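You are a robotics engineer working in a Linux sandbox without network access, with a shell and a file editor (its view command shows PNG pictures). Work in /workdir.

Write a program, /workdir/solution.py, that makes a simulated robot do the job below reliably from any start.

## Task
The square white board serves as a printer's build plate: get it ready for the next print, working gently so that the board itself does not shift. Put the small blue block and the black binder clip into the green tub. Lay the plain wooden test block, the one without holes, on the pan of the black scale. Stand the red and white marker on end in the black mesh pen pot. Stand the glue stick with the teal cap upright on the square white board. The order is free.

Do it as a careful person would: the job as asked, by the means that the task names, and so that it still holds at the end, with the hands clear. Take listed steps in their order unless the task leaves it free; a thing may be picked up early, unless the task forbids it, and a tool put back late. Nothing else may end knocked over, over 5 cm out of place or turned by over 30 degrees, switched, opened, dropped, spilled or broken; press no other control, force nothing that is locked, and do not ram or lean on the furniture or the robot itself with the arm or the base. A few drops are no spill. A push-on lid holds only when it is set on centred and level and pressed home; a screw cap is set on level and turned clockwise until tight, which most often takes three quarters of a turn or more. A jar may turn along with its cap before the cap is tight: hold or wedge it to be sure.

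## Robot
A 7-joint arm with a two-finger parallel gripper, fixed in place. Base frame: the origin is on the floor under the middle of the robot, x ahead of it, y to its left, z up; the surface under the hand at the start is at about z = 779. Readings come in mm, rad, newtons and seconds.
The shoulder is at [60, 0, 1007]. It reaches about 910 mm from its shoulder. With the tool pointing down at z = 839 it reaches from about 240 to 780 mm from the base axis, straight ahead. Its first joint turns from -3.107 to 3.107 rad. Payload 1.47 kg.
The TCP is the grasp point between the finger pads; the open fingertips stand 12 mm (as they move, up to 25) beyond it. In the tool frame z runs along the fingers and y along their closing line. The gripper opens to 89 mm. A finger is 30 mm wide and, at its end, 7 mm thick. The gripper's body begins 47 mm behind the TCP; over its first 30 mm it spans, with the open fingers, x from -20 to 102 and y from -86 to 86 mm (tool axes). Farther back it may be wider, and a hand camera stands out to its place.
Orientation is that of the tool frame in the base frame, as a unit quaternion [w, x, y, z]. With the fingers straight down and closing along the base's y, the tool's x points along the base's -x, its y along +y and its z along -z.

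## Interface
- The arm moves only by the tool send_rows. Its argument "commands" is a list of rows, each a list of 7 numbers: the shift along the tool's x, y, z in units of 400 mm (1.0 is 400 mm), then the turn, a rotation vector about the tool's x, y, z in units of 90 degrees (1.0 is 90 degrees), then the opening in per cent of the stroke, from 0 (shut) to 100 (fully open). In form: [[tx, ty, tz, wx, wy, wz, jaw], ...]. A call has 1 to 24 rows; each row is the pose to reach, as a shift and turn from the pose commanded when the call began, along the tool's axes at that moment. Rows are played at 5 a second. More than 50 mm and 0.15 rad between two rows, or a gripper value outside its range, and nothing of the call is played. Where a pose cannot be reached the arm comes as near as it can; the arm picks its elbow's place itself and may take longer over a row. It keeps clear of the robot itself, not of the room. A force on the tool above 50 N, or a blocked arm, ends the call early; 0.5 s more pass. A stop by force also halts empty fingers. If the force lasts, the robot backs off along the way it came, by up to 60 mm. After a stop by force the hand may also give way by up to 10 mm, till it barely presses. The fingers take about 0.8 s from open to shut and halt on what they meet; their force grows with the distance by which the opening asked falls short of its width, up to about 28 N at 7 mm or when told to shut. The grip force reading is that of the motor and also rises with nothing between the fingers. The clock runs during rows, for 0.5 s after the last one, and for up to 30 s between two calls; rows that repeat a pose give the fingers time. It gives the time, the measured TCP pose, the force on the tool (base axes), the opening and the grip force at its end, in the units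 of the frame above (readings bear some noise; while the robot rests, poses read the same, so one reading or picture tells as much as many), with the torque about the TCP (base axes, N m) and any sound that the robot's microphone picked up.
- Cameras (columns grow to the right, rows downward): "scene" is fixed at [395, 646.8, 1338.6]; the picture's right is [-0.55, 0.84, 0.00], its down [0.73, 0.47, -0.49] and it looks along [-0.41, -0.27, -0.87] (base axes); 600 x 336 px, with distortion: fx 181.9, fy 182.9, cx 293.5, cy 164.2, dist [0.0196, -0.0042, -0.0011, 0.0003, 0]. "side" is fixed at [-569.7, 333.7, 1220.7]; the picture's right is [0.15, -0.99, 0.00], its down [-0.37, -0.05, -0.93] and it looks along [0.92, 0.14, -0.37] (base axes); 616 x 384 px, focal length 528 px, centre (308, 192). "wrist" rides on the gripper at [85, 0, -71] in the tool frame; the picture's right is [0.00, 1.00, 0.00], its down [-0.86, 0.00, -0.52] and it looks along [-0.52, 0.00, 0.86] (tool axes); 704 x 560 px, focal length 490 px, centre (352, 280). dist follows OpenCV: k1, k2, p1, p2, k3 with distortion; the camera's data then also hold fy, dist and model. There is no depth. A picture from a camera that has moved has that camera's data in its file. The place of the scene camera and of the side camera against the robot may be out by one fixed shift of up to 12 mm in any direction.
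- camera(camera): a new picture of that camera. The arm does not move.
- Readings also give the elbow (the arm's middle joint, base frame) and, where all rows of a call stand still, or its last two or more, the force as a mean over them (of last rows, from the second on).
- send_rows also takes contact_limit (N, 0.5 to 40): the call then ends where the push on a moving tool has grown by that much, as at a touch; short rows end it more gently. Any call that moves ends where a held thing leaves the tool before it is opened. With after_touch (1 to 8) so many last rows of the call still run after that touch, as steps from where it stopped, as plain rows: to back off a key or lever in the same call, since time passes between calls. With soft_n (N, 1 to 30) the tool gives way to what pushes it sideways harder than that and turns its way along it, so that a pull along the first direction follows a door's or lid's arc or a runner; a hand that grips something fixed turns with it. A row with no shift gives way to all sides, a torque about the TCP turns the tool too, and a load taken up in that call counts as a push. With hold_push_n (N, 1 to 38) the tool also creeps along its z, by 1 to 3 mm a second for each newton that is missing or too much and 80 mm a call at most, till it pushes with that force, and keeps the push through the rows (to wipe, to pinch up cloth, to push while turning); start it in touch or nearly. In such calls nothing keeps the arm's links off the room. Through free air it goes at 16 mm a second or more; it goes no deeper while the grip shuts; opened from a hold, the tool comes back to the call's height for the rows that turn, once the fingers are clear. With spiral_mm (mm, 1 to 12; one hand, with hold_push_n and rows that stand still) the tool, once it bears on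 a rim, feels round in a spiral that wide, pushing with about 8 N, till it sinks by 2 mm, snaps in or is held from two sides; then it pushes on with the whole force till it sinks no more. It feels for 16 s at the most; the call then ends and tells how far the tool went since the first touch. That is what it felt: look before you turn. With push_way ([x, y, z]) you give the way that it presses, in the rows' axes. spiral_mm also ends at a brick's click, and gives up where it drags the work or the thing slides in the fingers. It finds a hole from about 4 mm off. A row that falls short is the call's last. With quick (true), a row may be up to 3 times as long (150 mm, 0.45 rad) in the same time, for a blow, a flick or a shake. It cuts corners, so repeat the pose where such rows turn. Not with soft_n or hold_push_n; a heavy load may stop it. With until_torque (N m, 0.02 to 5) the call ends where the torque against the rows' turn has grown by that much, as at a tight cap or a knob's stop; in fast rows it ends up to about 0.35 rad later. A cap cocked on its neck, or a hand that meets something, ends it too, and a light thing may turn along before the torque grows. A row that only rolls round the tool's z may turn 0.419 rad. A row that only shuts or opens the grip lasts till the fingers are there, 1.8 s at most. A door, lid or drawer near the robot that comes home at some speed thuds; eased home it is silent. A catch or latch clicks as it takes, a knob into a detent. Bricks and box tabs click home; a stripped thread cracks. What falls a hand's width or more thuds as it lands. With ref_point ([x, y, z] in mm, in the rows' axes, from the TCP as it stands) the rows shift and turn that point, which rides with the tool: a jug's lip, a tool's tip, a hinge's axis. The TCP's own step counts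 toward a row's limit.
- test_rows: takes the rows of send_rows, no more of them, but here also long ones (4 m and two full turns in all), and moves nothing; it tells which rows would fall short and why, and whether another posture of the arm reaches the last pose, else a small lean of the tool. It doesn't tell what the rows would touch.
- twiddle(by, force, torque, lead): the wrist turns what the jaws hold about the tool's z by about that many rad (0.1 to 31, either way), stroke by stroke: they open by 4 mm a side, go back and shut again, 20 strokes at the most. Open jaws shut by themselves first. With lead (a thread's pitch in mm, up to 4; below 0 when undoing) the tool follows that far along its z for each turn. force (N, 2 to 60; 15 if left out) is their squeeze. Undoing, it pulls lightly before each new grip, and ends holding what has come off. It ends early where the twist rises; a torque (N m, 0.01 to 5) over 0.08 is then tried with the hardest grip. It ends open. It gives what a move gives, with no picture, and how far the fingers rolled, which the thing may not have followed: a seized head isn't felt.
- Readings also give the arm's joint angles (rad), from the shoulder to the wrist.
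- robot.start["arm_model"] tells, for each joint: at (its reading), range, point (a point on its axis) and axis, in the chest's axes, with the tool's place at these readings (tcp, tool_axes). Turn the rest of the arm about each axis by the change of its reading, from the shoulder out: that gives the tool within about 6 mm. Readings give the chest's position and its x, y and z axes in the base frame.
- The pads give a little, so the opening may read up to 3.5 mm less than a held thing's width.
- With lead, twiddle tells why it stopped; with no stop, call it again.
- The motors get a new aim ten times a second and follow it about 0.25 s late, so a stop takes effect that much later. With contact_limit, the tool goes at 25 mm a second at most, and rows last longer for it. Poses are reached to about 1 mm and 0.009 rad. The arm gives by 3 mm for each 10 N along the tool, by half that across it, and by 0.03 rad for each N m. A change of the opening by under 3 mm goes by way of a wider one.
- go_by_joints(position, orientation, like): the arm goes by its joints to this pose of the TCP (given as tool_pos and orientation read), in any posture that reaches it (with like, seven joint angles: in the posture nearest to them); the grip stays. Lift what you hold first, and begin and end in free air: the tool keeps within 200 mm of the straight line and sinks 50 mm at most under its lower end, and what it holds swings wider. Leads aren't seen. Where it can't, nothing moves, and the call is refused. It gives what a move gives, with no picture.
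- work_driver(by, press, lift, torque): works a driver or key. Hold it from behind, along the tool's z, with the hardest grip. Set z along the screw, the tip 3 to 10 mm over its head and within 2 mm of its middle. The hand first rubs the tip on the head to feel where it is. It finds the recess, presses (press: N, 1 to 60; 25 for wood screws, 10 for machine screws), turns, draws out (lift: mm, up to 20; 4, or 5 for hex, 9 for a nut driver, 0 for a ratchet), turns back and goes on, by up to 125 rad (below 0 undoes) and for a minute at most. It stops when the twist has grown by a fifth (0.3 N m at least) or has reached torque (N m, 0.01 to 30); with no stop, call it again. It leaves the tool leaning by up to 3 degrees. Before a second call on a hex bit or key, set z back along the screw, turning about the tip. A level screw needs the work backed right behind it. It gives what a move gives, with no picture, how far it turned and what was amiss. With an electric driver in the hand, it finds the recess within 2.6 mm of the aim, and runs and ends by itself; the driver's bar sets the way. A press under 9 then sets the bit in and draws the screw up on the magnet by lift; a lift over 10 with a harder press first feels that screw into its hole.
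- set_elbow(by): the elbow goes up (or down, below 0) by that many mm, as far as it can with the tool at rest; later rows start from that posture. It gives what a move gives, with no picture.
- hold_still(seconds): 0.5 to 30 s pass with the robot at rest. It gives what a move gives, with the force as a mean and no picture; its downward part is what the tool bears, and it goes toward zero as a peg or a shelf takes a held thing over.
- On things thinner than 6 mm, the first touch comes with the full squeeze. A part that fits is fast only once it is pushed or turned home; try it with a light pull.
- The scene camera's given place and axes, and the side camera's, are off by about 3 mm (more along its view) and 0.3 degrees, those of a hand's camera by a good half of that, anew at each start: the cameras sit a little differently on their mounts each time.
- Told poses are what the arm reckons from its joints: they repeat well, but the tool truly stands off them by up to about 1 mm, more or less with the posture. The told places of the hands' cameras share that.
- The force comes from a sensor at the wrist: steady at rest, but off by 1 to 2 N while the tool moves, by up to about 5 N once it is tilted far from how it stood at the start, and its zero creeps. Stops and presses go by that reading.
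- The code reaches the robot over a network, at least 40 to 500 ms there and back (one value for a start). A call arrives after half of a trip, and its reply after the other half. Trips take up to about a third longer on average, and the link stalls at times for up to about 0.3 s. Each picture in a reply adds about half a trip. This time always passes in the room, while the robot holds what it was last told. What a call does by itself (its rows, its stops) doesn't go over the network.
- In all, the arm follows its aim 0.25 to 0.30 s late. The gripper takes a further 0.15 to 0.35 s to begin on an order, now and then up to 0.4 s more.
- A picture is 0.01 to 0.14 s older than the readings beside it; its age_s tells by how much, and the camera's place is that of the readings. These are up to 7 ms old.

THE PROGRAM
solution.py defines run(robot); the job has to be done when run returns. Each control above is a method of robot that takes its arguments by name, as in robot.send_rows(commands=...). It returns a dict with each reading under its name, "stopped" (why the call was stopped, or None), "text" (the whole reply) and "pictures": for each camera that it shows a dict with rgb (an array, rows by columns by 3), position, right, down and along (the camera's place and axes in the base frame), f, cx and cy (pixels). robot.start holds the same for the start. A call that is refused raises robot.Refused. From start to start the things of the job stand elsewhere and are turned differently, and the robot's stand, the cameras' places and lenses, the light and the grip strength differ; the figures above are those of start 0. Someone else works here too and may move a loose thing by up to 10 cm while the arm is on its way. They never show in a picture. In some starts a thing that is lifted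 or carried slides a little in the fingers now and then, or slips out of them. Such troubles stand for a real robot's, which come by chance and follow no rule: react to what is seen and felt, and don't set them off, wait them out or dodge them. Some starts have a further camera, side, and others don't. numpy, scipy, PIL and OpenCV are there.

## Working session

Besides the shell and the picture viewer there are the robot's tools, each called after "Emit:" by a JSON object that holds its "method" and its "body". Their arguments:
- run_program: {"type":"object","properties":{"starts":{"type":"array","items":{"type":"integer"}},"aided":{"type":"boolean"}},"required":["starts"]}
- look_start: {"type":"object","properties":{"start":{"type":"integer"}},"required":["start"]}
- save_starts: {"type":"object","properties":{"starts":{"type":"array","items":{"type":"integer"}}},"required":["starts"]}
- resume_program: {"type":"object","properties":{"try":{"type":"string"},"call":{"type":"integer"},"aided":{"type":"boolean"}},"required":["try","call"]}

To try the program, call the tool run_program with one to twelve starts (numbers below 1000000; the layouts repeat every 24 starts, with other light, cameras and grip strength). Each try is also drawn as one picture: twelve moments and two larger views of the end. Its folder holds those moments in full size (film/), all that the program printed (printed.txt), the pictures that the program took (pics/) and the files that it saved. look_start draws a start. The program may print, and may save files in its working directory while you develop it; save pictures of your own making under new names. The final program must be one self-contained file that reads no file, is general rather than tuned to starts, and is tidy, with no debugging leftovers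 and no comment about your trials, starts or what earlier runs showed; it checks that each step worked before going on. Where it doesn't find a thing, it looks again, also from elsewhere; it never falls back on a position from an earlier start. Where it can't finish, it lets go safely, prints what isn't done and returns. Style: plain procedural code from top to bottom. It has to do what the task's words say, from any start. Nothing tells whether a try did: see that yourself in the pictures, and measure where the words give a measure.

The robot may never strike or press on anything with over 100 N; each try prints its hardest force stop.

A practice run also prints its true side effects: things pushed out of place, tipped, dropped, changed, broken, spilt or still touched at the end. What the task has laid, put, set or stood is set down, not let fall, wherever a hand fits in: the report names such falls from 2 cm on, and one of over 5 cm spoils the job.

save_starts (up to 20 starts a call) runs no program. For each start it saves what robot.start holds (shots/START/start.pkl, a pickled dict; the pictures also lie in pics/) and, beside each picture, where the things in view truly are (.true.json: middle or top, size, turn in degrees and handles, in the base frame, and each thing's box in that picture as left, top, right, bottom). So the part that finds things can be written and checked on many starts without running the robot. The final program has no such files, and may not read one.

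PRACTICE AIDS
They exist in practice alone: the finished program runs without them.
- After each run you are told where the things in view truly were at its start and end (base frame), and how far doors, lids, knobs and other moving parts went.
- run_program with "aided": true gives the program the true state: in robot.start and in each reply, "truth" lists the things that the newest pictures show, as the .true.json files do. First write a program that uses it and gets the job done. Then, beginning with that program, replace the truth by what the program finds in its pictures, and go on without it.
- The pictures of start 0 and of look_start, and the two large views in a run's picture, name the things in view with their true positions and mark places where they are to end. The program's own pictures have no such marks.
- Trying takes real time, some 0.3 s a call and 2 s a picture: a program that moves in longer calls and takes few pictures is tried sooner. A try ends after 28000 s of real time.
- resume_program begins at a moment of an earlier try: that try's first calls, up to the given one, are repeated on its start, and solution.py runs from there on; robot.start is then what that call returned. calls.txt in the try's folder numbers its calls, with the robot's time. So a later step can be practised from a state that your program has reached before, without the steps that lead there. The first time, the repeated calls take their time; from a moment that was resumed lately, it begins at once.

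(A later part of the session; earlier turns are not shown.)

```bash
cd /workdir && wc -l src/*.py && cat build.sh && cat src/a_geom.py
```

```text
  144 src/a_geom.py
  281 src/b_vision.py
  251 src/c_arm.py
  475 src/d_task.py
   27 src/z_faults.py
   62 src/z_harness.py
 1240 total
cd /workdir && cat src/{a_geom,b_vision,c_arm,d_task,z_harness}.py $@ > solution.py && python -c "exec(open('solution.py').read())"
"""Clear the white build plate and stand the glue stick on it.

Everything is found with the wrist camera.  Lengths are in mm, angles in rad,
and a pose is a 4 x 4 matrix in the base frame.  `job` is a dict that holds the
robot, its latest readings and the poses of the things seen so far.
"""
import contextlib
import itertools

import cv2
import numpy as np
from scipy.optimize import least_squares
from scipy.spatial.transform import Rotation

DEG = np.pi / 180
SHOULDER = np.array([60.0, 0.0, 1007.0])
CAMERA = np.array([85.0, 0.0, -71.0])       # in the tool frame
CAMERA_LEAN = 31 * DEG

DESK_Z = 779.0                              # the steel plate under the board
BENCH_Z = DESK_Z - 19                       # the bench under the steel plate
BOARD_Z = DESK_Z + 6
BOARD_SIDE = 305.0
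TUB_FLOOR, POT_FLOOR, PAN_TOP = 4.0, 4.0, 18.0
POT_RADIUS, POT_HEIGHT = 40.0, 98.0

LABELS = {
    "block": "the blue block is not in the green tub",
    "clip": "the binder clip is not in the green tub",
    "wood": "the wooden block is not on the scale",
    "marker": "the marker is not in the pen pot",
    "glue": "the glue stick is not standing on the board",
}


# ---------------------------------------------------------------- geometry

def pose(position=(0, 0, 0), yaw=0.0, pitch=0.0, roll=0.0):
    matrix = np.eye(4)
    matrix[:3, :3] = Rotation.from_euler("ZYX", [yaw, pitch, roll]).as_matrix()
    matrix[:3, 3] = position
    return matrix


def hand_pose(position, heading, lean=0.0, roll=0.0):
    """Fingers down, the camera's side towards `heading`, the tips leaning that way."""
    return pose(position, heading, -lean, np.pi + roll)


def apply(matrix, points):
    return np.asarray(points, float) @ matrix[:3, :3].T + matrix[:3, 3]


def local(matrix, points):
    return (np.asarray(points, float) - matrix[:3, 3]) @ matrix[:3, :3]


def raised(matrix, height):
    return pose((0, 0, height)) @ matrix


def turned(matrix, pivot, angle):
    return pose(pivot, angle) @ pose(-pivot) @ matrix


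def wrap(angle):
    return (angle + np.pi) % (2 * np.pi) - np.pi


def direction(angle):
    return np.array([np.cos(angle), np.sin(angle), 0.0])


def bearing(vector):
    return np.arctan2(vector[1], vector[0])


def turn_between(a, b):
    """Rotation vector from pose a to pose b, in a's axes."""
    return Rotation.from_matrix(a[:3, :3].T @ b[:3, :3]).as_rotvec()


def cheapest_first(items):
    return sorted(items, key=lambda item: item[0])


def loop(length, width, z, corner=0.0):
    """Points round a level rectangle with rounded corners."""
    angles = (np.arange(24) + 0.5) * 15 * DEG
    units = np.c_[np.cos(angles), np.sin(angles)]
    points = np.sign(units) * [length / 2 - corner, width / 2 - corner] + corner * units
    sides = [np.linspace(a, b, 1 + int(np.linalg.norm(b - a) / 8), endpoint=False)
             for a, b in zip(points, np.roll(points, -1, 0))]
    points = np.unique(np.vstack(sides), axis=0)
    return np.c_[points, np.full(len(points), float(z))]


def box(length, width, height, corner=0.0):
    return np.vstack([loop(length, width, z, corner) for z in (0, height)])


def lathe(*rings):
    """Points of a round body, from (radius, z) pairs."""
    return np.vstack([loop(2 * radius, 2 * radius, z, radius) for radius, z in rings])


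# Each thing as it stands, with the origin in the middle of its foot.  The
# fingers close along its y.  The clip's origin is under its body.
CLIP_BODY = np.array([[x, y, z] for y in (-16, 16) for x, z in ((-10, 1), (-8, 16), (4, 11), (10, 3))])
MARKER_CAP = lathe((9.3, 88), (9.3, 130), (7, 135))
MARKER_TAIL = lathe((8, 0), (8, 8.5))
GLUE_CAP = lathe((12.3, 57), (12.3, 93), (8, 97))
SHAPES = {
    "block": box(30, 17, 9, 2),
    "clip": np.vstack([box(20, 32, 16), box(32, 14, 8) + [26, 0, 0]]),
    "wood": box(118, 42, 16),
    "marker": lathe(*[(9, z) for z in np.linspace(0, 135, 12)]),
    "glue": lathe(*[(12.3, z) for z in np.linspace(0, 97, 9)]),
    "tub": np.vstack([loop(100 + 15 * k, 70 + 15 * k, 55 * k, 12) for k in np.linspace(0, 1, 6)]),
    "pot": lathe(*[(POT_RADIUS, z) for z in np.linspace(0, POT_HEIGHT, 5)]),
    "scale": np.vstack([loop(140, 190, 0, 20), loop(170, 220, 10, 20), loop(170, 220, PAN_TOP, 20)]),
}
UPRIGHT = np.eye(4)
LYING = {"marker": pose((-67.5, 0, 9), pitch=np.pi / 2), "glue": pose((-48.5, 0, 12.3), pitch=np.pi / 2)}

COMPASS = np.array([direction(angle)[:2] for angle in np.arange(32) * np.pi / 16])


def telling_parts(name):
    """The parts of the thing by whose colour it is known."""
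    return {"clip": [CLIP_BODY], "marker": [MARKER_CAP, MARKER_TAIL], "glue": [GLUE_CAP]}.get(name, [SHAPES[name]])


def middle(name, at):
    points = np.vstack(telling_parts(name))
    return apply(at, (points.min(0) + points.max(0)) / 2)


def foot_level(name, at):
    return apply(at, SHAPES[name])[:, 2].min()


def stands(name, at):
    return name in LYING and abs(at[2, 2]) > 0.7
```

```bash
cd /workdir && cat src/b_vision.py
```

```text
# ---------------------------------------------------------------- pictures

def project(picture, points):
    offsets = np.asarray(points, float) - picture["position"]
    depth = np.maximum(offsets @ picture["along"], 1.0)[..., None]
    flat = np.stack([offsets @ picture["right"], offsets @ picture["down"]], -1)
    return flat * picture["f"] / depth + [picture["cx"], picture["cy"]]


def on_level(picture, pixels, z):
    """Where the rays through these pixels meet the level z."""
    flat = (np.asarray(pixels, float) - [picture["cx"], picture["cy"]]) / picture["f"]
    rays = picture["along"] + flat @ np.array([picture["right"], picture["down"]])
    return picture["position"] + rays * (z - picture["position"][2]) / np.minimum(rays[..., 2:], -0.01)


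def crossing(pictures, points):
    """Where the rays from two cameras through two points meet, and by how much they miss."""
    eyes = np.array([picture["position"] for picture in pictures])
    rays = np.array(points) - eyes
    lengths = np.linalg.lstsq(rays.T * [1, -1], eyes[1] - eyes[0], rcond=None)[0]
    ends = eyes + rays * lengths[:, None]
    return ends.mean(0), np.linalg.norm(ends[0] - ends[1])


def level_grid(centre, z, half, cell):
    steps = np.arange(-half, half + cell / 2, cell)
    x, y = np.meshgrid(centre[0] + steps, centre[1] + steps)
    return np.stack([x, y, np.full(x.shape, z)], -1)


def sample(picture, image, grid):
    """The image at the grid's points, and which of them the camera sees."""
    pixels = np.clip(project(picture, grid), -9, 9999).astype(np.float32)
    seen = cv2.remap(picture["free"], pixels, None, cv2.INTER_NEAREST) > 0
    return cv2.remap(image, pixels, None, cv2.INTER_LINEAR, borderMode=cv2.BORDER_REPLICATE), seen


def silhouette(picture, parts):
    """The mask of these convex parts."""
    mask = np.zeros(picture["rgb"].shape[:2], np.uint8)
    for points in parts:
        pixels = np.clip(project(picture, points), -9999, 9999).round().astype(np.int32)
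        cv2.fillConvexPoly(mask, cv2.convexHull(pixels), 1)
    return mask


def disc(size):
    return cv2.getStructuringElement(cv2.MORPH_ELLIPSE, (int(size) | 1,) * 2)


def develop(picture, white):
    """Add log brightness, redness and blueness, with `white` taken as neutral."""
    smooth = cv2.GaussianBlur(picture["rgb"].astype(np.float32), (0, 0), 0.8)
    logs = np.log(smooth * np.float32(200 / white) + 10)
    picture["light"] = logs.mean(2)
    picture["red"] = logs[..., 0] - logs[..., 1]
    picture["blue"] = logs[..., 2] - logs[..., 1]


def contrast(picture, name, at):
    """How far the thing's telling colour stands out at this pose; None if that is out of sight."""
    red, blue, light = picture["red"], picture["blue"], picture["light"]
    tint = {"block": blue, "wood": red - blue, "marker": red, "glue": -red, "tub": -red}.get(name, -light)
    inside = silhouette(picture, [apply(at, part) for part in telling_parts(name)])
    depth = cv2.distanceTransform(inside, cv2.DIST_L2, 3) - cv2.distanceTransform(1 - inside, cv2.DIST_L2, 3)
    pixel = np.linalg.norm(middle(name, at) - picture["position"]) / picture["f"]
    depth = np.clip(depth, -999, 999) * pixel * picture["free"]
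    core, ring = depth > 2, (depth < -3) & (depth > -11)
    if min(core.sum(), ring.sum()) < 30:
        return None
    return np.percentile(tint[core], 25) - np.percentile(tint[ring], 40)


def colour_masks(picture, name):
    """Masks of the thing's telling colour, at several thresholds."""
    red, blue, light = picture["red"], picture["blue"], picture["light"]
    millimetre = picture["f"] / (picture["position"][2] - BOARD_Z)
    if name == "block":
        masks = [(blue > t) & (red < -0.1) & (red > -0.85) & (light > 3.7) for t in (0.17, 0.1)]
    elif name == "wood":
        masks = [(red > 0.3 * t) & (red - blue > t) & (light > 3.7) for t in (0.36, 0.46, 0.58)]
    elif name == "marker":
        masks = [(red > t) & (blue > -0.4) for t in (0.6, 0.85)]
    elif name == "glue":
        masks = [(red < -t) & (blue > -0.07) & (blue < 0.25) for t in (0.45, 0.3)]
    elif name == "tub":
        masks = [(red < -t) & (blue < 0.05) for t in (0.3, 0.15)]
    elif name == "scale":
        masks = [light < t for t in (4.2, 3.9, 4.6)]
    else:
        ground = cv2.morphologyEx(cv2.convertScaleAbs(light, alpha=40), cv2.MORPH_CLOSE, disc(40 * millimetre)) / 40
        masks = [(ground - light > t) & (light < 4.4) & (np.abs(red - 0.1) < 0.35) for t in (1.25, 1.6, 0.9, 0.4)]
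        masks = [cv2.morphologyEx(np.uint8(mask), cv2.MORPH_OPEN, disc(6.5 * millimetre)) for mask in masks]
    masks = [cv2.morphologyEx(np.uint8(mask) & picture["free"], cv2.MORPH_OPEN, disc(3)) for mask in masks]
    if name in LYING:
        masks = [cv2.morphologyEx(mask, cv2.MORPH_CLOSE, disc(5 * millimetre)) for mask in masks]
    return masks


def blobs(picture, name, z, smallest, largest, solid=0.7):
    """Outlines of the patches of the thing's colour whose length at level z is in range."""
    found = []
    for mask in colour_masks(picture, name):
        for contour in cv2.findContours(mask, cv2.RETR_LIST, cv2.CHAIN_APPROX_SIMPLE)[0]:
            hull = cv2.convexHull(contour)
            if -cv2.contourArea(contour, True) < max(20, solid * cv2.contourArea(hull)):
                continue
            footprint = np.float32(on_level(picture, hull[:, 0], z)[:, :2])
            if smallest < max(cv2.minAreaRect(footprint)[1]) < largest:
                found.append(hull[:, 0].astype(float))
    return found


def outline_misfit(guess, picture, parts, z, rest, pixel):
    """How far (mm) the parts at (x, y, yaw) stand out of their outlines, in each compass direction."""
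    at = pose((guess[0], guess[1], z), guess[2]) @ rest
    excess = [(project(picture, apply(at, points)) @ COMPASS.T).max(0) - (outline @ COMPASS.T).max(0) - 0.5
              for points, outline in parts]
    return np.concatenate(excess) * pixel


def fit_outlines(picture, parts, z, rest=UPRIGHT):
    """Slide and turn a thing on level z till its parts, (points, outline) pairs, fit.

    Gives the mean misfit and the pose.
    """
    points, outline = parts[0]
    centre = apply(rest, points).mean(0)
    spot = on_level(picture, (outline.min(0) + outline.max(0)) / 2, z + centre[2])
    known = picture, parts, z, rest, (spot - picture["position"]) @ picture["along"] / picture["f"]
    guesses = [[*(spot - apply(pose(yaw=yaw), centre))[:2], yaw] for yaw in np.arange(12) * 30 * DEG]
    guess = guesses[np.argmin([np.abs(outline_misfit(guess, *known)).sum() for guess in guesses])]
    fit = least_squares(outline_misfit, guess, args=known, loss="soft_l1", x_scale=[1, 1, 0.03], max_nfev=20)
    return np.abs(fit.fun).mean(), pose((fit.x[0], fit.x[1], z), fit.x[2]) @ rest


def edge_field(light, seen):
    """Brightness gradients, with all clear edges counting about alike."""
    smooth = cv2.GaussianBlur(light, (0, 0), 1.0)
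    field = np.stack([cv2.Sobel(smooth, cv2.CV_32F, 1, 0), cv2.Sobel(smooth, cv2.CV_32F, 0, 1)]) / 8
    return field / (np.hypot(*field) + 0.02) * cv2.erode(np.uint8(seen), disc(5))


def edge_match(field, outline):
    """For each cell, how well a bright shape with this outline (in cells) fits there."""
    half = int(np.abs(outline).max()) + 3
    shape = np.zeros((2 * half + 1,) * 2, np.uint8)
    cv2.fillConvexPoly(shape, cv2.convexHull(np.int32((outline + half) * 16)), 255, cv2.LINE_AA, 4)
    kernels = [cv2.Sobel(shape, cv2.CV_32F, 1, 0), cv2.Sobel(shape, cv2.CV_32F, 0, 1)]
    match = sum(cv2.filter2D(f, -1, k, borderType=cv2.BORDER_CONSTANT) for f, k in zip(field, kernels))
    return match / np.hypot(*kernels).sum()


def ring_match(field, radius):
    """For each cell, how well a ring of this radius (in cells) fits there, be it bright or dark."""
    offsets = level_grid((0, 0), 0, int(radius) + 4, 1)
    angles = 2 * np.arctan2(offsets[..., 1], offsets[..., 0])
    ring = np.abs(np.linalg.norm(offsets, axis=2) - radius) < 2
    x, y = field
    match = cv2.filter2D(x * x - y * y, -1, ring * np.cos(angles)) + cv2.filter2D(2 * x * y, -1, ring * np.sin(angles))
    return match / ring.sum()


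# --------------------------------------------------------------- detectors

def detect_slab(pictures, length, width, z, shade):
    """The pose of a bright (shade 1) or dark (-1) rectangle in a mosaic of the pictures, or None.

    Each cell of the mosaic takes its darkest view, which leaves out the glare.
    """
    cell = 3.0
    grid = level_grid((300, 150), z, 810, cell)
    mosaic = np.full(grid.shape[:2], np.inf, np.float32)
    for picture in pictures:
        light, seen = sample(picture, picture["light"], grid)
        np.minimum(mosaic, light, out=mosaic, where=seen)
    seen = np.isfinite(mosaic)
    if not seen.any():
        return None
    tone = shade * np.where(seen, mosaic, 0)
    field = edge_field(tone, seen)
    inside = disc(min(length, width) / cell)
    alike = seen & (tone > shade * (np.percentile(mosaic[seen], 95) - 0.6))
    filled = cv2.filter2D(np.float32(alike), -1, inside / inside.sum())
    best, slab = 0.3, None
    for yaw in np.arange(0, np.pi / 2 if length == width else np.pi, 9 / length):
        outline = apply(pose(yaw=yaw), loop(length, width, 0))[:, :2] / cell
        score = edge_match(field, outline) * np.minimum(filled / 0.75, 1)
        if score.max() > best:
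            best, slab = score.max(), pose(grid.reshape(-1, 3)[score.argmax()], yaw)
    LOG('slab', length, best)
    return slab


def detect_pot(picture, z):
    """The pot shows as a dark disc, its foot, under a thin ring, its rim."""
    cell = 1.5
    centre = on_level(picture, (picture["cx"], picture["cy"]), z + POT_HEIGHT / 2)
    grids = [level_grid(centre, z + height, 400, cell) for height in (POT_FLOOR, POT_HEIGHT - 2)]
    foot, rim = [edge_field(*sample(picture, picture["light"], grid)) for grid in grids]
    radius = (POT_RADIUS - 1.5) / cell
    score = np.maximum(-edge_match(foot, COMPASS * radius), 0.01) * np.maximum(ring_match(rim, radius), 0.01)
    x, y, _ = grids[0].reshape(-1, 3)[score.argmax()]
    return [(0.14 / score.max(), pose((x, y, z)))]


def detect_clip(picture, z):
    """The clip's black body, turned so that its x points along the wire handles."""
    found = []
    lines = cv2.morphologyEx(picture["light"], cv2.MORPH_BLACKHAT, disc(5 * picture["f"] / (picture["position"][2] - z)))
    for outline in blobs(picture, "clip", z + 10, 22, 48):
        misfit, at = fit_outlines(picture, [(CLIP_BODY, outline)], z)
        options, wire = [at, at @ pose(yaw=np.pi)], []
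        for option in options:
            across = sample(picture, lines, apply(option, level_grid((27, 0), 4, 11, 1.0)))[0]
            wire.append(np.median(np.minimum(across[:11].max(0), across[12:].max(0))))
        found.append((misfit / 3 + 0.3 * (max(wire) < 0.06), options[np.argmax(wire)]))
    return found


def detect_marker(picture, z):
    """The lying marker, from its long red cap and its short red tail."""
    found = []
    tails = blobs(picture, "marker", z + 9, 9, 26, 0.6)
    for cap, tail in itertools.product(blobs(picture, "marker", z + 9, 35, 62, 0.6), tails):
        ends = on_level(picture, [cap.mean(0), tail.mean(0)], z + 9)
        if 85 < np.linalg.norm(ends[0] - ends[1]) < 135:
            misfit, at = fit_outlines(picture, [(MARKER_CAP, cap), (MARKER_TAIL, tail)], z, LYING["marker"])
            found.append((misfit / 6, at))
    return found


def detect_glue(picture, z):
    """The glue stick from its cap, whose glossy side may mirror the ground when it stands.

    The teal band near its foot tells which way a fallen one lies.
    """
    found = []
    tops = [np.maximum(GLUE_CAP, [-99, -99, height]) for height in (57, 69, 81, 92)]
    band = [[(-10, y, height) for y in range(-8, 9, 2)] for height in range(8, 24)]
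    for cap in blobs(picture, "glue", z + 50, 18, 75):
        misfit, at = cheapest_first(fit_outlines(picture, [(top, cap)], z) for top in tops)[0]
        found.append((misfit / 2, at))
        misfit, at = fit_outlines(picture, [(GLUE_CAP, cap)], z, LYING["glue"])
        options = [turned(at, middle("glue", at), turn * DEG) for turn in np.r_[-20:21:2, 160:201:2]]
        stripe = [np.ptp(sample(picture, picture["red"], apply(option, band))[0].mean(1)) for option in options]
        if max(stripe) > 0.08:
            found.append((0.2 + misfit / 3, options[np.argmax(stripe)]))
    return found


def detect_scale(picture, z):
    """The scale, turned so that its y points from the display to the pan."""
    found = []
    strips = [[(x, y, PAN_TOP) for x in range(-24, 25, 2)] for y in (-90, -76, -56)]
    for outline in blobs(picture, "scale", z + PAN_TOP, 190, 260, 0.55):
        misfit, at = fit_outlines(picture, [(SHAPES["scale"], outline)], z)
        options, display = [at, at @ pose(yaw=np.pi)], []
        for option in options:
            light = np.median(sample(picture, picture["light"], apply(option, strips))[0], axis=1)
            display.append(light[:2].mean() - light[2])
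        found.append((misfit / 6, options[np.argmax(display)]))
    return found


def detect(picture, name, z):
    """Poses in which the thing may rest on level z, as (doubt, pose), the likeliest first."""
    special = {"pot": detect_pot, "clip": detect_clip, "marker": detect_marker,
               "glue": detect_glue, "scale": detect_scale}
    if name in special:
        found = special[name](picture, z)
    else:
        found = []
        length, _, height = np.ptp(SHAPES[name], axis=0)
        for outline in blobs(picture, name, z + height, 0.7 * length, 1.5 * length):
            misfit, at = fit_outlines(picture, [(SHAPES[name], outline)], z)
            found.append((misfit / (2.5 + length / 60), at))
    return cheapest_first(item for item in found if item[0] < 1)
```

```bash
cd /workdir && cat src/c_arm.py
```

```text
# ------------------------------------------------------------ arm and hand

STROKE = 89.0
ROWS = 24                                   # in one call
TOUCH = 3.5                                 # newtons
JOINT_LOW = np.array([-2.6, -1.5, -1.3, 0.35, -2.7, -1.25, -2.97])
JOINT_HIGH = np.array([2.6, 1.9, 1.3, 2.48, 2.7, 2.3, 2.97])
CLUTTER_Z = DESK_Z + 50                     # low things that the program doesn't map end here


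def forward(job, joints):
    """The tool's pose and each joint's point and axis at these joint angles."""
    arm = job["arm"]
    turns = Rotation.from_rotvec(arm["axis"] * (joints - arm["at"])[:, None]).as_matrix()
    axes, origin = np.eye(3), job["chest"]
    points, spins = [], []
    for point, axis, turn in zip(arm["point"], arm["axis"], turns):
        points.append(origin + axes @ point)
        spins.append(axes @ axis)
        axes = axes @ turn
        origin = points[-1] - axes @ point
    tool = np.eye(4)
    tool[:3, :3], tool[:3, 3] = axes @ arm["tool_axes"].T, origin + axes @ arm["tcp"]
    return tool, np.array(points), np.array(spins)


def twist(tool):
    """How far the camera's side is turned from facing away from the shoulder."""
    return wrap(bearing(tool[:, 1]) + np.pi / 2 - bearing(tool[:3, 3] - SHOULDER))


def solve_joints(job, target, joints=None):
    """An elbow-up posture, well within the joints' ranges, that reaches the target, or None."""
    if np.linalg.norm(apply(target, (0, 0, -247)) - SHOULDER) > 725:
        return None
    if joints is None:
        joints = np.array([bearing(target[:3, 3] - SHOULDER), 0.1, 0, 1.3, 0, 1.2, -twist(target)])
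    for _ in range(40):
        joints = np.clip(joints, JOINT_LOW, JOINT_HIGH)
        tool, points, spins = forward(job, joints)
        error = np.r_[(target[:3, 3] - tool[:3, 3]) / 300, tool[:3, :3] @ turn_between(tool, target)]
        if np.linalg.norm(error) < 0.002:
            return joints
        ease = np.where((joints > JOINT_LOW) & (joints < JOINT_HIGH), [1, 1, 0.3, 1, 1, 1, 1], 0.05)
        jacobian = np.vstack([np.cross(spins, tool[:3, 3] - points).T / 300, spins.T]) * ease
        step = ease * (jacobian.T @ np.linalg.solve(jacobian @ jacobian.T + 1e-3 * np.eye(6), error))
        joints = joints + step * min(1, 0.4 / np.abs(step).max())
    return None


def fingertip(opening):
    """How far the tips stand beyond the TCP: the fingers swing on 55 mm links."""
    return np.sqrt(55 ** 2 - (opening / 2 - 9) ** 2) - 30


def finger_boxes(opening):
    """(low corner, high corner) of boxes in the tool frame; the first two are the tips."""
    tip, inner = fingertip(opening), opening / 2
    boxes = []
    for half, thick, front, back in ((15, 7, 0, 22), (16, 13, 22, 40), (16, 22, 40, 50), (18, 32, 50, 60), (18, 42, 60, 90)):
        boxes += [((-half, inner, tip - back), (half, inner + thick, tip - front)),
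                  ((-half, -inner - thick, tip - back), (half, -inner, tip - front))]
    return boxes


BODY_BOXES = [((-20, -86, -77), (20, 86, -47)), ((20, -45, -130), (105, 45, -47)),
              ((-42, -58, -290), (42, 58, -77)), ((-64, -22, -130), (-42, 22, -77))]


def corners(boxes):
    return np.array([corner for low, high in boxes for corner in itertools.product(*zip(low, high))])


def obstacles(job, *but):
    """Points on all mapped things but these."""
    clouds = [apply(at, SHAPES[name]) for name, at in job["things"].items() if name not in but]
    return np.vstack(clouds + [np.zeros((1, 3))])


def box_gap(points, boxes):
    low, high = np.array(boxes, float).transpose(1, 0, 2)[:, :, None]
    return np.linalg.norm(np.maximum(np.maximum(low - points, points - high), 0), axis=2).min()


def bounds(name):
    parts = np.split(SHAPES[name], [np.argmax(SHAPES[name][:, 0] > 11)]) if name == "clip" else [SHAPES[name]]
    return [(part.min(0), part.max(0)) for part in parts]


def clearance(points, tool, opening, held=None):
    """The gap between these points and the hand with what it holds, (name, pose in the hand)."""
    gap = box_gap(local(tool, points), finger_boxes(opening) + BODY_BOXES)
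    if held:
        name, hold = held
        gap = min(gap, box_gap(local(tool @ hold, points), bounds(name)))
    return gap


def workable(job, tool, height, points):
    """Whether the arm can go straight down to this pose from that height, its wrist clear."""
    joints = solve_joints(job, raised(tool, height + 20))
    if joints is not None:
        joints = solve_joints(job, tool, joints)
    if joints is None:
        return False
    wrist = forward(job, joints)[1][5]
    return (wrist[2] > CLUTTER_Z + 30 and np.linalg.norm(points - wrist, axis=1).min() > 110
            and np.linalg.norm((wrist - SHOULDER)[:2]) > 200)


def note(job, reply):
    """Take over the readings.  A thing that has slipped out is mapped below the hand."""
    w, x, y, z = reply["orientation"]
    job["tool"] = pose(reply["tool_pos"])
    job["tool"][:3, :3] = Rotation.from_quat([x, y, z, w]).as_matrix()
    job["joints"] = np.array(reply["joint angles"])
    job["opening"] = reply["opening"]
    job["stopped"] = reply["stopped"]
    if job["held"] and (job["opening"] < 4 or "left the tool" in (job["stopped"] or "")):
        name, hold = job["held"]
        at = job["tool"] @ hold
        job["things"][name] = raised(at, DESK_Z - foot_level(name, at))
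        job["held"] = None
        LOG('SLIP', name)


def rows_for(job, path):
    tool, jaw = job["tool"], 100 * min(job["jaw"] / STROKE, 1)
    return [np.r_[local(tool, at[:3, 3]) / 400, turn_between(tool, at) / (np.pi / 2), jaw].tolist() for at in path]


def follow(job, path, **limits):
    """Play the poses as rows; False if something stopped the arm."""
    for first in range(0, len(path), ROWS):
        note(job, job["robot"].send_rows(commands=rows_for(job, path[first:first + ROWS]), **limits))
        if job["stopped"]:
            return False
    return True


def line(start, end, step):
    shift, turn = end[:3, 3] - start[:3, 3], turn_between(start, end)
    count = 1 + int(max(np.linalg.norm(shift) / step, np.linalg.norm(turn) / 0.13))
    path = []
    for share in np.arange(1, count + 1) / count:
        at = pose(start[:3, 3] + share * shift)
        at[:3, :3] = start[:3, :3] @ Rotation.from_rotvec(share * turn).as_matrix()
        path.append(at)
    return path


def go_straight(job, target, step=20.0, **limits):
    return follow(job, line(job["tool"], target, step), **limits)


def arrived(job, target):
    return (np.linalg.norm(job["tool"][:3, 3] - target[:3, 3]) < 10
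            and np.linalg.norm(turn_between(job["tool"], target)) < 0.05)


def arc(job, goal, step):
    """The tool's poses as the joints ease from here to the posture `goal`, and their shares of the way."""
    count = 6
    while True:
        times = np.linspace(0, 1, count + 1)
        shares = times ** 2 * (3 - 2 * times)
        path = [forward(job, job["joints"] + (goal - job["joints"]) * share)[0] for share in shares]
        stride = max(max(np.linalg.norm(b[:3, 3] - a[:3, 3]) / step, np.linalg.norm(turn_between(a, b)) / 0.125)
                     for a, b in zip(path, path[1:]))
        if stride < 1:
            return path, shares
        count = int(count * stride) + 1


def route(job, target, goal, low):
    """Poses to the target that pass over whatever stands in between.

    A low route takes the held thing straight and no higher than need be, so that it can't fall far.
    """
    held = job["held"]
    points = obstacles(job, held and held[0])
    points = points[points[:, 2] >= min(CLUTTER_Z - 10, points[:, 2].max())]
    load = apply(held[1], SHAPES[held[0]]) if held else np.zeros((1, 3))
    hull = np.vstack([corners(finger_boxes(job["opening"]) + BODY_BOXES), load])
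    start, end = apply(job["tool"], load.mean(0)), apply(target, load.mean(0))
    path, shares = arc(job, goal, 24 if held else 42)
    path[0], path[-1] = job["tool"].copy(), target.copy()
    for at, share in zip(path[1:-1], shares[1:-1]):
        foot = apply(at, hull)[:, 2].min()
        level = CLUTTER_Z + 10 if low else max(CLUTTER_Z + 10, foot)
        if low:
            at[:2, 3] += (start + share * (end - start) - apply(at, load.mean(0)))[:2]
        for higher in np.arange(level, points[:, 2].max() + 20, 10):
            if clearance(points, raised(at, higher - foot), max(job["opening"], job["jaw"]), held) < 20:
                level = higher + 10
        at[2, 3] += level - foot
    heights = np.array([at[2, 3] for at in path])
    for index, at in enumerate(path):
        at[2, 3] = (heights - 15 * np.abs(np.arange(len(path)) - index)).max()
    path = [job["tool"], *path, target]
    return [at for a, b in zip(path, path[1:]) if not np.allclose(a, b) for at in line(a, b, 45)]


def reaches_along(job, path):
    joints = job["joints"]
    for at in path[::3]:
        joints = solve_joints(job, at, joints)
        if joints is None:
            return False
    return True


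def travel(job, target):
    """Go through free air to the target, by rows if they can take the arm there, else by joints."""
    robot, goal = job["robot"], solve_joints(job, target)
    if goal is None:
        return False
    path = route(job, target, goal, low=bool(job["held"]))
    if job["held"] and not reaches_along(job, path):
        LOG('NOT LOW')
        path = route(job, target, goal, low=False)
    for first in range(0, len(path), ROWS):
        leg = path[first:first + ROWS]
        if "would fall short" in robot.test_rows(commands=rows_for(job, leg))["text"]:
            break
        if not follow(job, leg):
            return False
    if not arrived(job, target) or np.abs(job["joints"] - goal).max() > 1.0:
        x, y, z, w = Rotation.from_matrix(target[:3, :3]).as_quat().tolist()
        with contextlib.suppress(robot.Refused):
            note(job, robot.go_by_joints(position=target[:3, 3].tolist(), orientation=[w, x, y, z], like=goal.tolist()))
    return arrived(job, target)


def set_jaw(job, opening):
    job["jaw"] = opening
    follow(job, [job["tool"]] * 2)


def touch_down(job, target, beyond):
    """Sink to the target and up to `beyond` past it; whether something was touched."""
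    near = raised(target, 8)
    return not follow(job, line(job["tool"], near, 25) + line(near, raised(target, -beyond), 2), contact_limit=TOUCH)


def back_off(job, target):
    """Go straight back, also past a stop for a thing that slips out on the way."""
    if not go_straight(job, target):
        go_straight(job, target)
```

```bash
cd /workdir && sed -n 1,330p src/d_task.py
```

```text
# ----------------------------------------------------------------- looking

LEVELS = {"block": BOARD_Z, "clip": BOARD_Z, "wood": BOARD_Z, "marker": BOARD_Z,
          "glue": DESK_Z, "pot": DESK_Z, "tub": BENCH_Z, "scale": BENCH_Z}
# Two sweeps over the arm's reach, as (distance, bearing in degrees) from the base.
SWEEPS = [
    [(700, angle) for angle in (90, 60, 30, 0, -30)] + [(430, angle) for angle in (-20, 15, 50, 85)],
    [(540, angle) for angle in range(125, -80, -25)] + [(800, angle) for angle in range(-45, 110, 30)],
]


def take_picture(job):
    picture = dict(job["robot"].camera(camera="wrist")["pictures"]["wrist"])
    for key in ("position", "right", "down", "along"):
        picture[key] = np.array(picture[key], float)
    picture["position"] += job["tool"][:3, :3] @ job["trim"]
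    picture["tool"] = job["tool"]
    fingers = silhouette(picture, [apply(job["tool"], corners([part])) for part in finger_boxes(job["opening"])])
    picture["free"] = 1 - cv2.dilate(fingers, disc(19))
    develop(picture, job["white"])
    return picture


def view_pose(spot, height, lean=0, roll=0):
    """The camera this high over the spot and aimed at it, swung by `lean` and `roll` degrees."""
    outward = spot - SHOULDER
    lean += np.interp(np.hypot(*outward[:2]), [250, 500, 750, 900], [-35, 0, 0, 15])
    aimed = hand_pose(spot, bearing(outward), CAMERA_LEAN + lean * DEG, roll * DEG)
    along = np.array([-np.sin(CAMERA_LEAN), 0, np.cos(CAMERA_LEAN)])
    return aimed @ pose(height / (aimed[2, :3] @ along) * along - CAMERA)


def views(job, targets):
    """Pictures from those of these poses that the empty hand reaches, taken as they are asked for."""
    job["jaw"] = STROKE
    for target in targets:
        if travel(job, target):
            yield take_picture(job)


def close_views(job, spot, height=300):
    swings = (0, 0), (0, 25), (0, -25), (22, 0), (-22, 0), (15, 15), (15, -15)
    return itertools.islice(views(job, [view_pose(spot, height, *swing) for swing in swings]), 4)


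def sweep(job, places, centre=(0, 0)):
    spots = [distance * direction(angle * DEG) + [centre[0], centre[1], DESK_Z] for distance, angle in places]
    return list(views(job, [view_pose(spot, 510) for spot in spots]))


def trim_camera(job):
    """Measure how far the camera sits off its told place: half a turn about its axis shows that twice."""
    cell, margin = 0.5, 36
    spot = 580 * direction(bearing(job["board"][:3, 3])) + [0, 0, BOARD_Z]
    pictures = list(views(job, [turned(view_pose(spot, 300), spot, turn * DEG) for turn in (-90, 90)]))
    if len(pictures) == 2:
        grid = level_grid(spot, BOARD_Z, 170, cell)
        first, second = [np.dstack(edge_field(*sample(picture, picture["light"], grid))) for picture in pictures]
        match = cv2.matchTemplate(second, first[margin:-margin, margin:-margin], cv2.TM_CCORR_NORMED)
        _, likeness, _, corner = cv2.minMaxLoc(match)
        if likeness > 0.15:
            job["trim"] = np.r_[np.subtract(corner, margin) * cell / 2, 0] @ pictures[0]["tool"][:3, :3]
        LOG('trim', job["trim"], likeness, np.median(match))


def on_board(job, point, margin=0):
    return np.abs(local(job["board"], point)[:2]).max() < BOARD_SIDE / 2 + margin


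def plausible(job, name, picture, at):
    """Off the board, a dark patch or a piece of wood counts only if it wasn't there at first."""
    if name not in ("clip", "wood") or on_board(job, middle(name, at), 3):
        return True
    before = [value for value in (contrast(old, name, at) for old in job["survey"]) if value is not None]
    return (contrast(picture, name, at) or 0) > 0.1 + 2 * max(before + [0])


def sightings(job, name, pictures):
    """Rough poses of the thing in far pictures, the likeliest first."""
    if name == "scale":
        slab = detect_slab(pictures, *np.ptp(SHAPES[name], axis=0)[:2], BENCH_Z + PAN_TOP, -1)
        return [] if slab is None else [raised(slab, -PAN_TOP)]
    found = [(doubt, at) for picture in pictures for doubt, at in detect(picture, name, LEVELS[name])
             if plausible(job, name, picture, at)]
    distinct = []
    for _, at in cheapest_first(found):
        if all(np.linalg.norm(middle(name, at) - middle(name, other)) > 80 for other in distinct):
            distinct.append(at)
    return distinct


def agreement(job, name, pictures, poses):
    """How far two views of the thing differ and the pose that they give together, or None."""
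    centres = [middle(name, at) for at in poses]
    centre, miss = crossing(pictures, centres)
    height = centres[0][2] - foot_level(name, poses[0])
    level = centre[2] - height
    turn = np.linalg.norm(turn_between(*poses))
    if name == "pot" or all(stands(name, at) for at in poses):
        turn = 0
    elif name in ("block", "clip", "wood", "tub"):
        turn = min(turn, np.pi - turn)
    if miss > 6 or turn > 20 * DEG or not BENCH_Z - 20 < level < CLUTTER_Z:
        return None
    ground, leeway = (BOARD_Z, 22) if on_board(job, centre) else (min(LEVELS[name], DESK_Z), 9)
    if name not in HOMES or abs(level - ground) < leeway:
        centre = on_level(pictures[0], project(pictures[0], centres[0]), ground + height)
    return miss / 6 + turn, pose(centre - centres[0]) @ poses[0], level


def confirm(job, name, guess):
    """Look at the guess from close by, from one side after another, till two views agree."""
    spot, level, earlier = middle(name, guess), foot_level(name, guess), []
    for picture in close_views(job, spot, 400 if name == "scale" else 300):
        found = [(doubt, at, picture) for doubt, at in detect(picture, name, level) if plausible(job, name, picture, at)]
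        agreed = []
        for (doubt, at, view), (new_doubt, new_at, _) in itertools.product(earlier, found):
            pair = agreement(job, name, (view, picture), (at, new_at))
            if pair:
                agreed.append((doubt + new_doubt + pair[0] + np.linalg.norm(middle(name, at) - spot) / 300, pair[1], doubt, new_doubt, pair[0], pair[2]))
        if agreed:
            job["things"][name] = cheapest_first(agreed)[0][1]
            CHECK(name, job["things"][name], np.array(cheapest_first(agreed)[0][2:]), len(agreed))
            return True
        earlier += found
    LOG('NOT CONFIRMED', name, spot, len(earlier))
    return False


def find(job, name):
    """Map the thing afresh: where it was last seen, else round there, else anywhere in reach."""
    searches = [(places, (0, 0)) for places in SWEEPS[::-1]]
    last = job["things"].get(name)
    if last is not None:
        if confirm(job, name, last):
            return True
        searches.insert(0, ([(170, angle) for angle in range(0, 360, 90)], middle(name, last)))
    for places, centre in searches:
        if any(confirm(job, name, guess) for guess in sightings(job, name, sweep(job, places, centre))[:3]):
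            return True
    return False


def survey(job):
    """Find the board, take the camera's white from it and map all things roughly."""
    pictures = job["survey"] = []
    for places in SWEEPS:
        pictures += sweep(job, places)
        job["board"] = detect_slab(pictures, BOARD_SIDE, BOARD_SIDE, BOARD_Z, 1)
        if job["board"] is not None:
            break
    else:
        return False
    grid = apply(job["board"], level_grid((0, 0), 0, 130, 10))
    patches = [sample(picture, picture["rgb"], grid) for picture in pictures]
    job["white"] = np.median(np.vstack([colours[seen] for colours, seen in patches]), axis=0)
    LOG('white', job["white"])
    trim_camera(job)
    for picture in pictures:
        develop(picture, job["white"])
        picture["position"] += picture["tool"][:3, :3] @ job["trim"]
    for name in SHAPES:
        for at in sightings(job, name, pictures)[:1]:
            job["things"][name] = at
            CHECK(name, at, 'hint')
    for name in ("glue", "pot"):            # the tall ones, which the hand must steer round
        find(job, name)
    return True


def find_bare_spots(job):
    """Note the spots near the board's middle that have nothing but white round them."""
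    cell = 5.0
    grid = apply(job["board"], level_grid((0, 0), 0, 125, cell))
    for picture in close_views(job, job["board"][:3, 3], 400):
        bare = True
        for channel, limit in (("light", 0.5), ("red", 0.15), ("blue", 0.15)):
            values, seen = sample(picture, picture[channel], grid)
            bare &= seen & (np.abs(values - np.median(values)) < limit)
        room = cv2.distanceTransform(np.pad(np.uint8(bare), 1), cv2.DIST_L2, 3)[1:-1, 1:-1] * cell
        spots = grid[::3, ::3][room[::3, ::3] > 32]
        job["spots"] = spots[np.argsort(np.linalg.norm(local(job["board"], spots), axis=1))][:12]
        if len(spots):
            return True
    return False


def shows_inside(job, name):
    """Whether two views show the thing's colour at one point in the tub, or high in the pot."""
    home = job["things"][HOMES[name]]
    level = home[2, 3] + (POT_HEIGHT if name == "marker" else TUB_FLOOR)
    earlier = []
    for picture in close_views(job, middle(HOMES[name], home)):
        found = [(picture, on_level(picture, (outline.min(0) + outline.max(0)) / 2, level))
                 for outline in blobs(picture, name, level, 12, 65, 0.5)]
        for old, new in itertools.product(earlier, found):
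            point, miss = crossing(*zip(old, new))
            x, y, z = local(home, point)
            if name == "marker":
                inside = np.hypot(x, y) < POT_RADIUS + 25 and POT_HEIGHT - 25 < z < POT_HEIGHT + 60
            else:
                inside = abs(x) < 52 and abs(y) < 37 and -25 < z < 55
            if inside and miss < 8:
                LOG('INSIDE', name, np.array([x, y, z, miss]))
                return True
        earlier += found
    return False


def is_home(job, name):
    """Look whether the thing is where it has to end."""
    if HOMES[name] in ("tub", "pot"):
        return find(job, HOMES[name]) and shows_inside(job, name)
    if not find(job, name):
        return False
    at = job["things"][name]
    if name == "glue":
        return stands(name, at) and on_board(job, at[:3, 3], -30)
    if not find(job, "scale"):
        return False
    return np.abs(local(job["things"]["scale"] @ PAN, apply(at, SHAPES[name]))[:, :2]).max() < 85


# ---------------------------------------------------------------- planning

HOMES = {"clip": "tub", "block": "tub", "wood": "scale", "marker": "pot", "glue": "board"}
WIDTHS = {"clip": 32.0, "block": 17.0, "wood": 42.0, "marker": 19.0, "glue": 25.0}
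HOVER = 62.0
PAN = pose((0, 18, PAN_TOP))


def low_grasp(spot, level, heading, lean, roll, width):
    """The pads' lowest part over the spot, their lowest corner just off the level."""
    tool = hand_pose((0, 0, 0), heading, lean, roll)
    pad = apply(tool, (-9 * np.sin(2 * lean), 0, fingertip(width) - 7))
    lowest = apply(tool, corners(finger_boxes(width)[:2]))[:, 2].min()
    tool[:3, 3] = [spot[0] - pad[0], spot[1] - pad[1], level + 1.5 - lowest]
    return tool


def grasps(name, at, aside):
    """Ways to take the thing: (cost, the tool's pose, the thing's pose in the hand)."""
    level, width, top = foot_level(name, at), WIDTHS[name], SHAPES[name][:, 2].max()
    outward = bearing(at[:3, 3] - SHOULDER)
    ways, choices = [], []
    if stands(name, at):
        for turn, lean in itertools.product(range(-150, 151, 15), (0, 10, 20, 30, 38, 46)):
            tool = hand_pose(apply(at, (0, 0, top - 26)), outward + turn * DEG, lean * DEG) @ pose((0, 0, -10))
            ways.append((lean + abs(turn) / 10, tool, np.linalg.inv(tool) @ at))
        return ways
    centre, yaw = (apply(at, (0, 0, top / 2)), bearing(at[:, 2])) if name in LYING else (at[:3, 3], bearing(at[:, 0]))
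    if name in LYING and not aside:
        # Held at the end that is on the camera's side, it comes upright as the hand tips up.
        for flip, lean in itertools.product((0, np.pi) if name == "marker" else (0,), (-5, -15, -25, 3)):
            choices.append((abs(lean + 7), yaw + flip, top / 2 - 19, lean))
    else:
        for flip, lean, side in itertools.product((0, np.pi), (-10, 0, 10, 18, 25, 31, 37, 43), (0, -1, 1)):
            ahead = 20 * side - 0.45 * lean if name == "wood" else 10 * side
            choices.append((abs(lean) + 40 * abs(side), yaw + flip, ahead, lean))
    # The hand may come a little askew: the shutting fingers square the thing up.
    slants = (0, 0), (5, 0), (-5, 0), (10, 0), (-10, 0), (0, 10), (0, -10)
    for (cost, heading, ahead, lean), (roll, skew) in itertools.product(choices, slants):
        spot = centre + ahead * direction(heading)
        tool = low_grasp(spot, level, heading + skew * DEG, lean * DEG, roll * DEG, width)
        square = low_grasp(spot, level, heading, lean * DEG, 0, width)
        cost += 10 * abs(wrap(heading - outward)) + 5 * abs(roll + skew)
        ways.append((cost, tool, np.linalg.inv(square) @ at))
    return ways


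def goals(job, name, plan):
    """Poses in which the thing may be left: at its home, or aside on the board."""
    turns = np.arange(24) * 15 * DEG
    if plan["aside"]:
        at, outward = job["things"][name], bearing(job["board"][:3, 3])
        foot = np.r_[apply(at, SHAPES[name].mean(0))[:2], foot_level(name, at)]
        yaw = bearing(at[:, 2 if name in LYING else 0])
        spots = [job["board"][:3, 3] - back * direction(outward) for back in (60, 0)]
        return [pose(spot, outward - yaw + turn * DEG) @ pose(-foot) @ at for spot in spots for turn in range(-120, 121, 20)]
    if name == "glue":
        return [pose(spot, yaw) for spot in job["spots"] for yaw in turns]
    home = job["things"][HOMES[name]]
    if name == "block":
        return [home @ pose((x, y, TUB_FLOOR), yaw) for x in (-29, -18, 18, 29) for y in (-10, 0, 10) for yaw in turns[::2]]
    if name == "clip":
        return [home @ pose((x, 0, TUB_FLOOR), yaw) @ pose((-14, 0, 0)) for x in (-7, 7) for yaw in turns[6::12]]
    if name == "wood":
        return [home @ PAN @ pose(yaw=yaw) for yaw in turns]
    cap_up = local(plan["hold"], (0, 0, 0))[2] > 67
    end = UPRIGHT if cap_up else pose((0, 0, 135), roll=np.pi)
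    return [home @ pose((0, 0, POT_FLOOR), yaw) @ end for yaw in turns]


def approach_height(name):
    return POT_HEIGHT + 27 if name == "marker" else HOVER


def blocked(job, tool):
    """How often the hand met something on its way down to about this pose."""
    return sum(np.linalg.norm(tool[:3, 3] - other[:3, 3]) < 25 and np.linalg.norm(turn_between(tool, other)) < 0.6
               for other in job["blocked"])


def plan_release(job, name, plan):
    """The best reachable pose of the tool for letting go, or None."""
    walls = obstacles(job, name, "scale", "block", "clip")
    contents = obstacles(job, name, "scale", "tub")     # the block or the clip may lie on the other if need be
    ways = []
    for goal in goals(job, name, plan):
        tool = goal @ np.linalg.inv(plan["hold"])
        gap, room = [min(10, clearance(points, raised(tool, 6), WIDTHS[name] + 10, (name, plan["hold"])))
                     for points in (walls, contents)]
        cost = abs(twist(tool) - twist(plan["grasp"]) / 2) + 60 / (gap + 1) + 60 / (room + 1) + 40 * blocked(job, tool)
        if HOMES[name] == "tub":    # the camera overhangs: keep it towards the board, where the air is known to be free
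            cost += np.linalg.norm(local(job["board"], apply(tool, CAMERA))[:2]) / 25
        if gap > 0:
            ways.append((cost, tool))
    for _, tool in cheapest_first(ways):
        if workable(job, tool, approach_height(name), walls):
            return tool
    return None


def plan_move(job, name, aside):
    """The best grasp that has room and a way to let go at the home (or aside), or None."""
    points, ways, dead_ends = obstacles(job, name, "scale"), [], []
    for (cost, tool, hold), slack in itertools.product(grasps(name, job["things"][name], aside), (20, 9)):
        gap = clearance(points, tool, WIDTHS[name] + slack)
```

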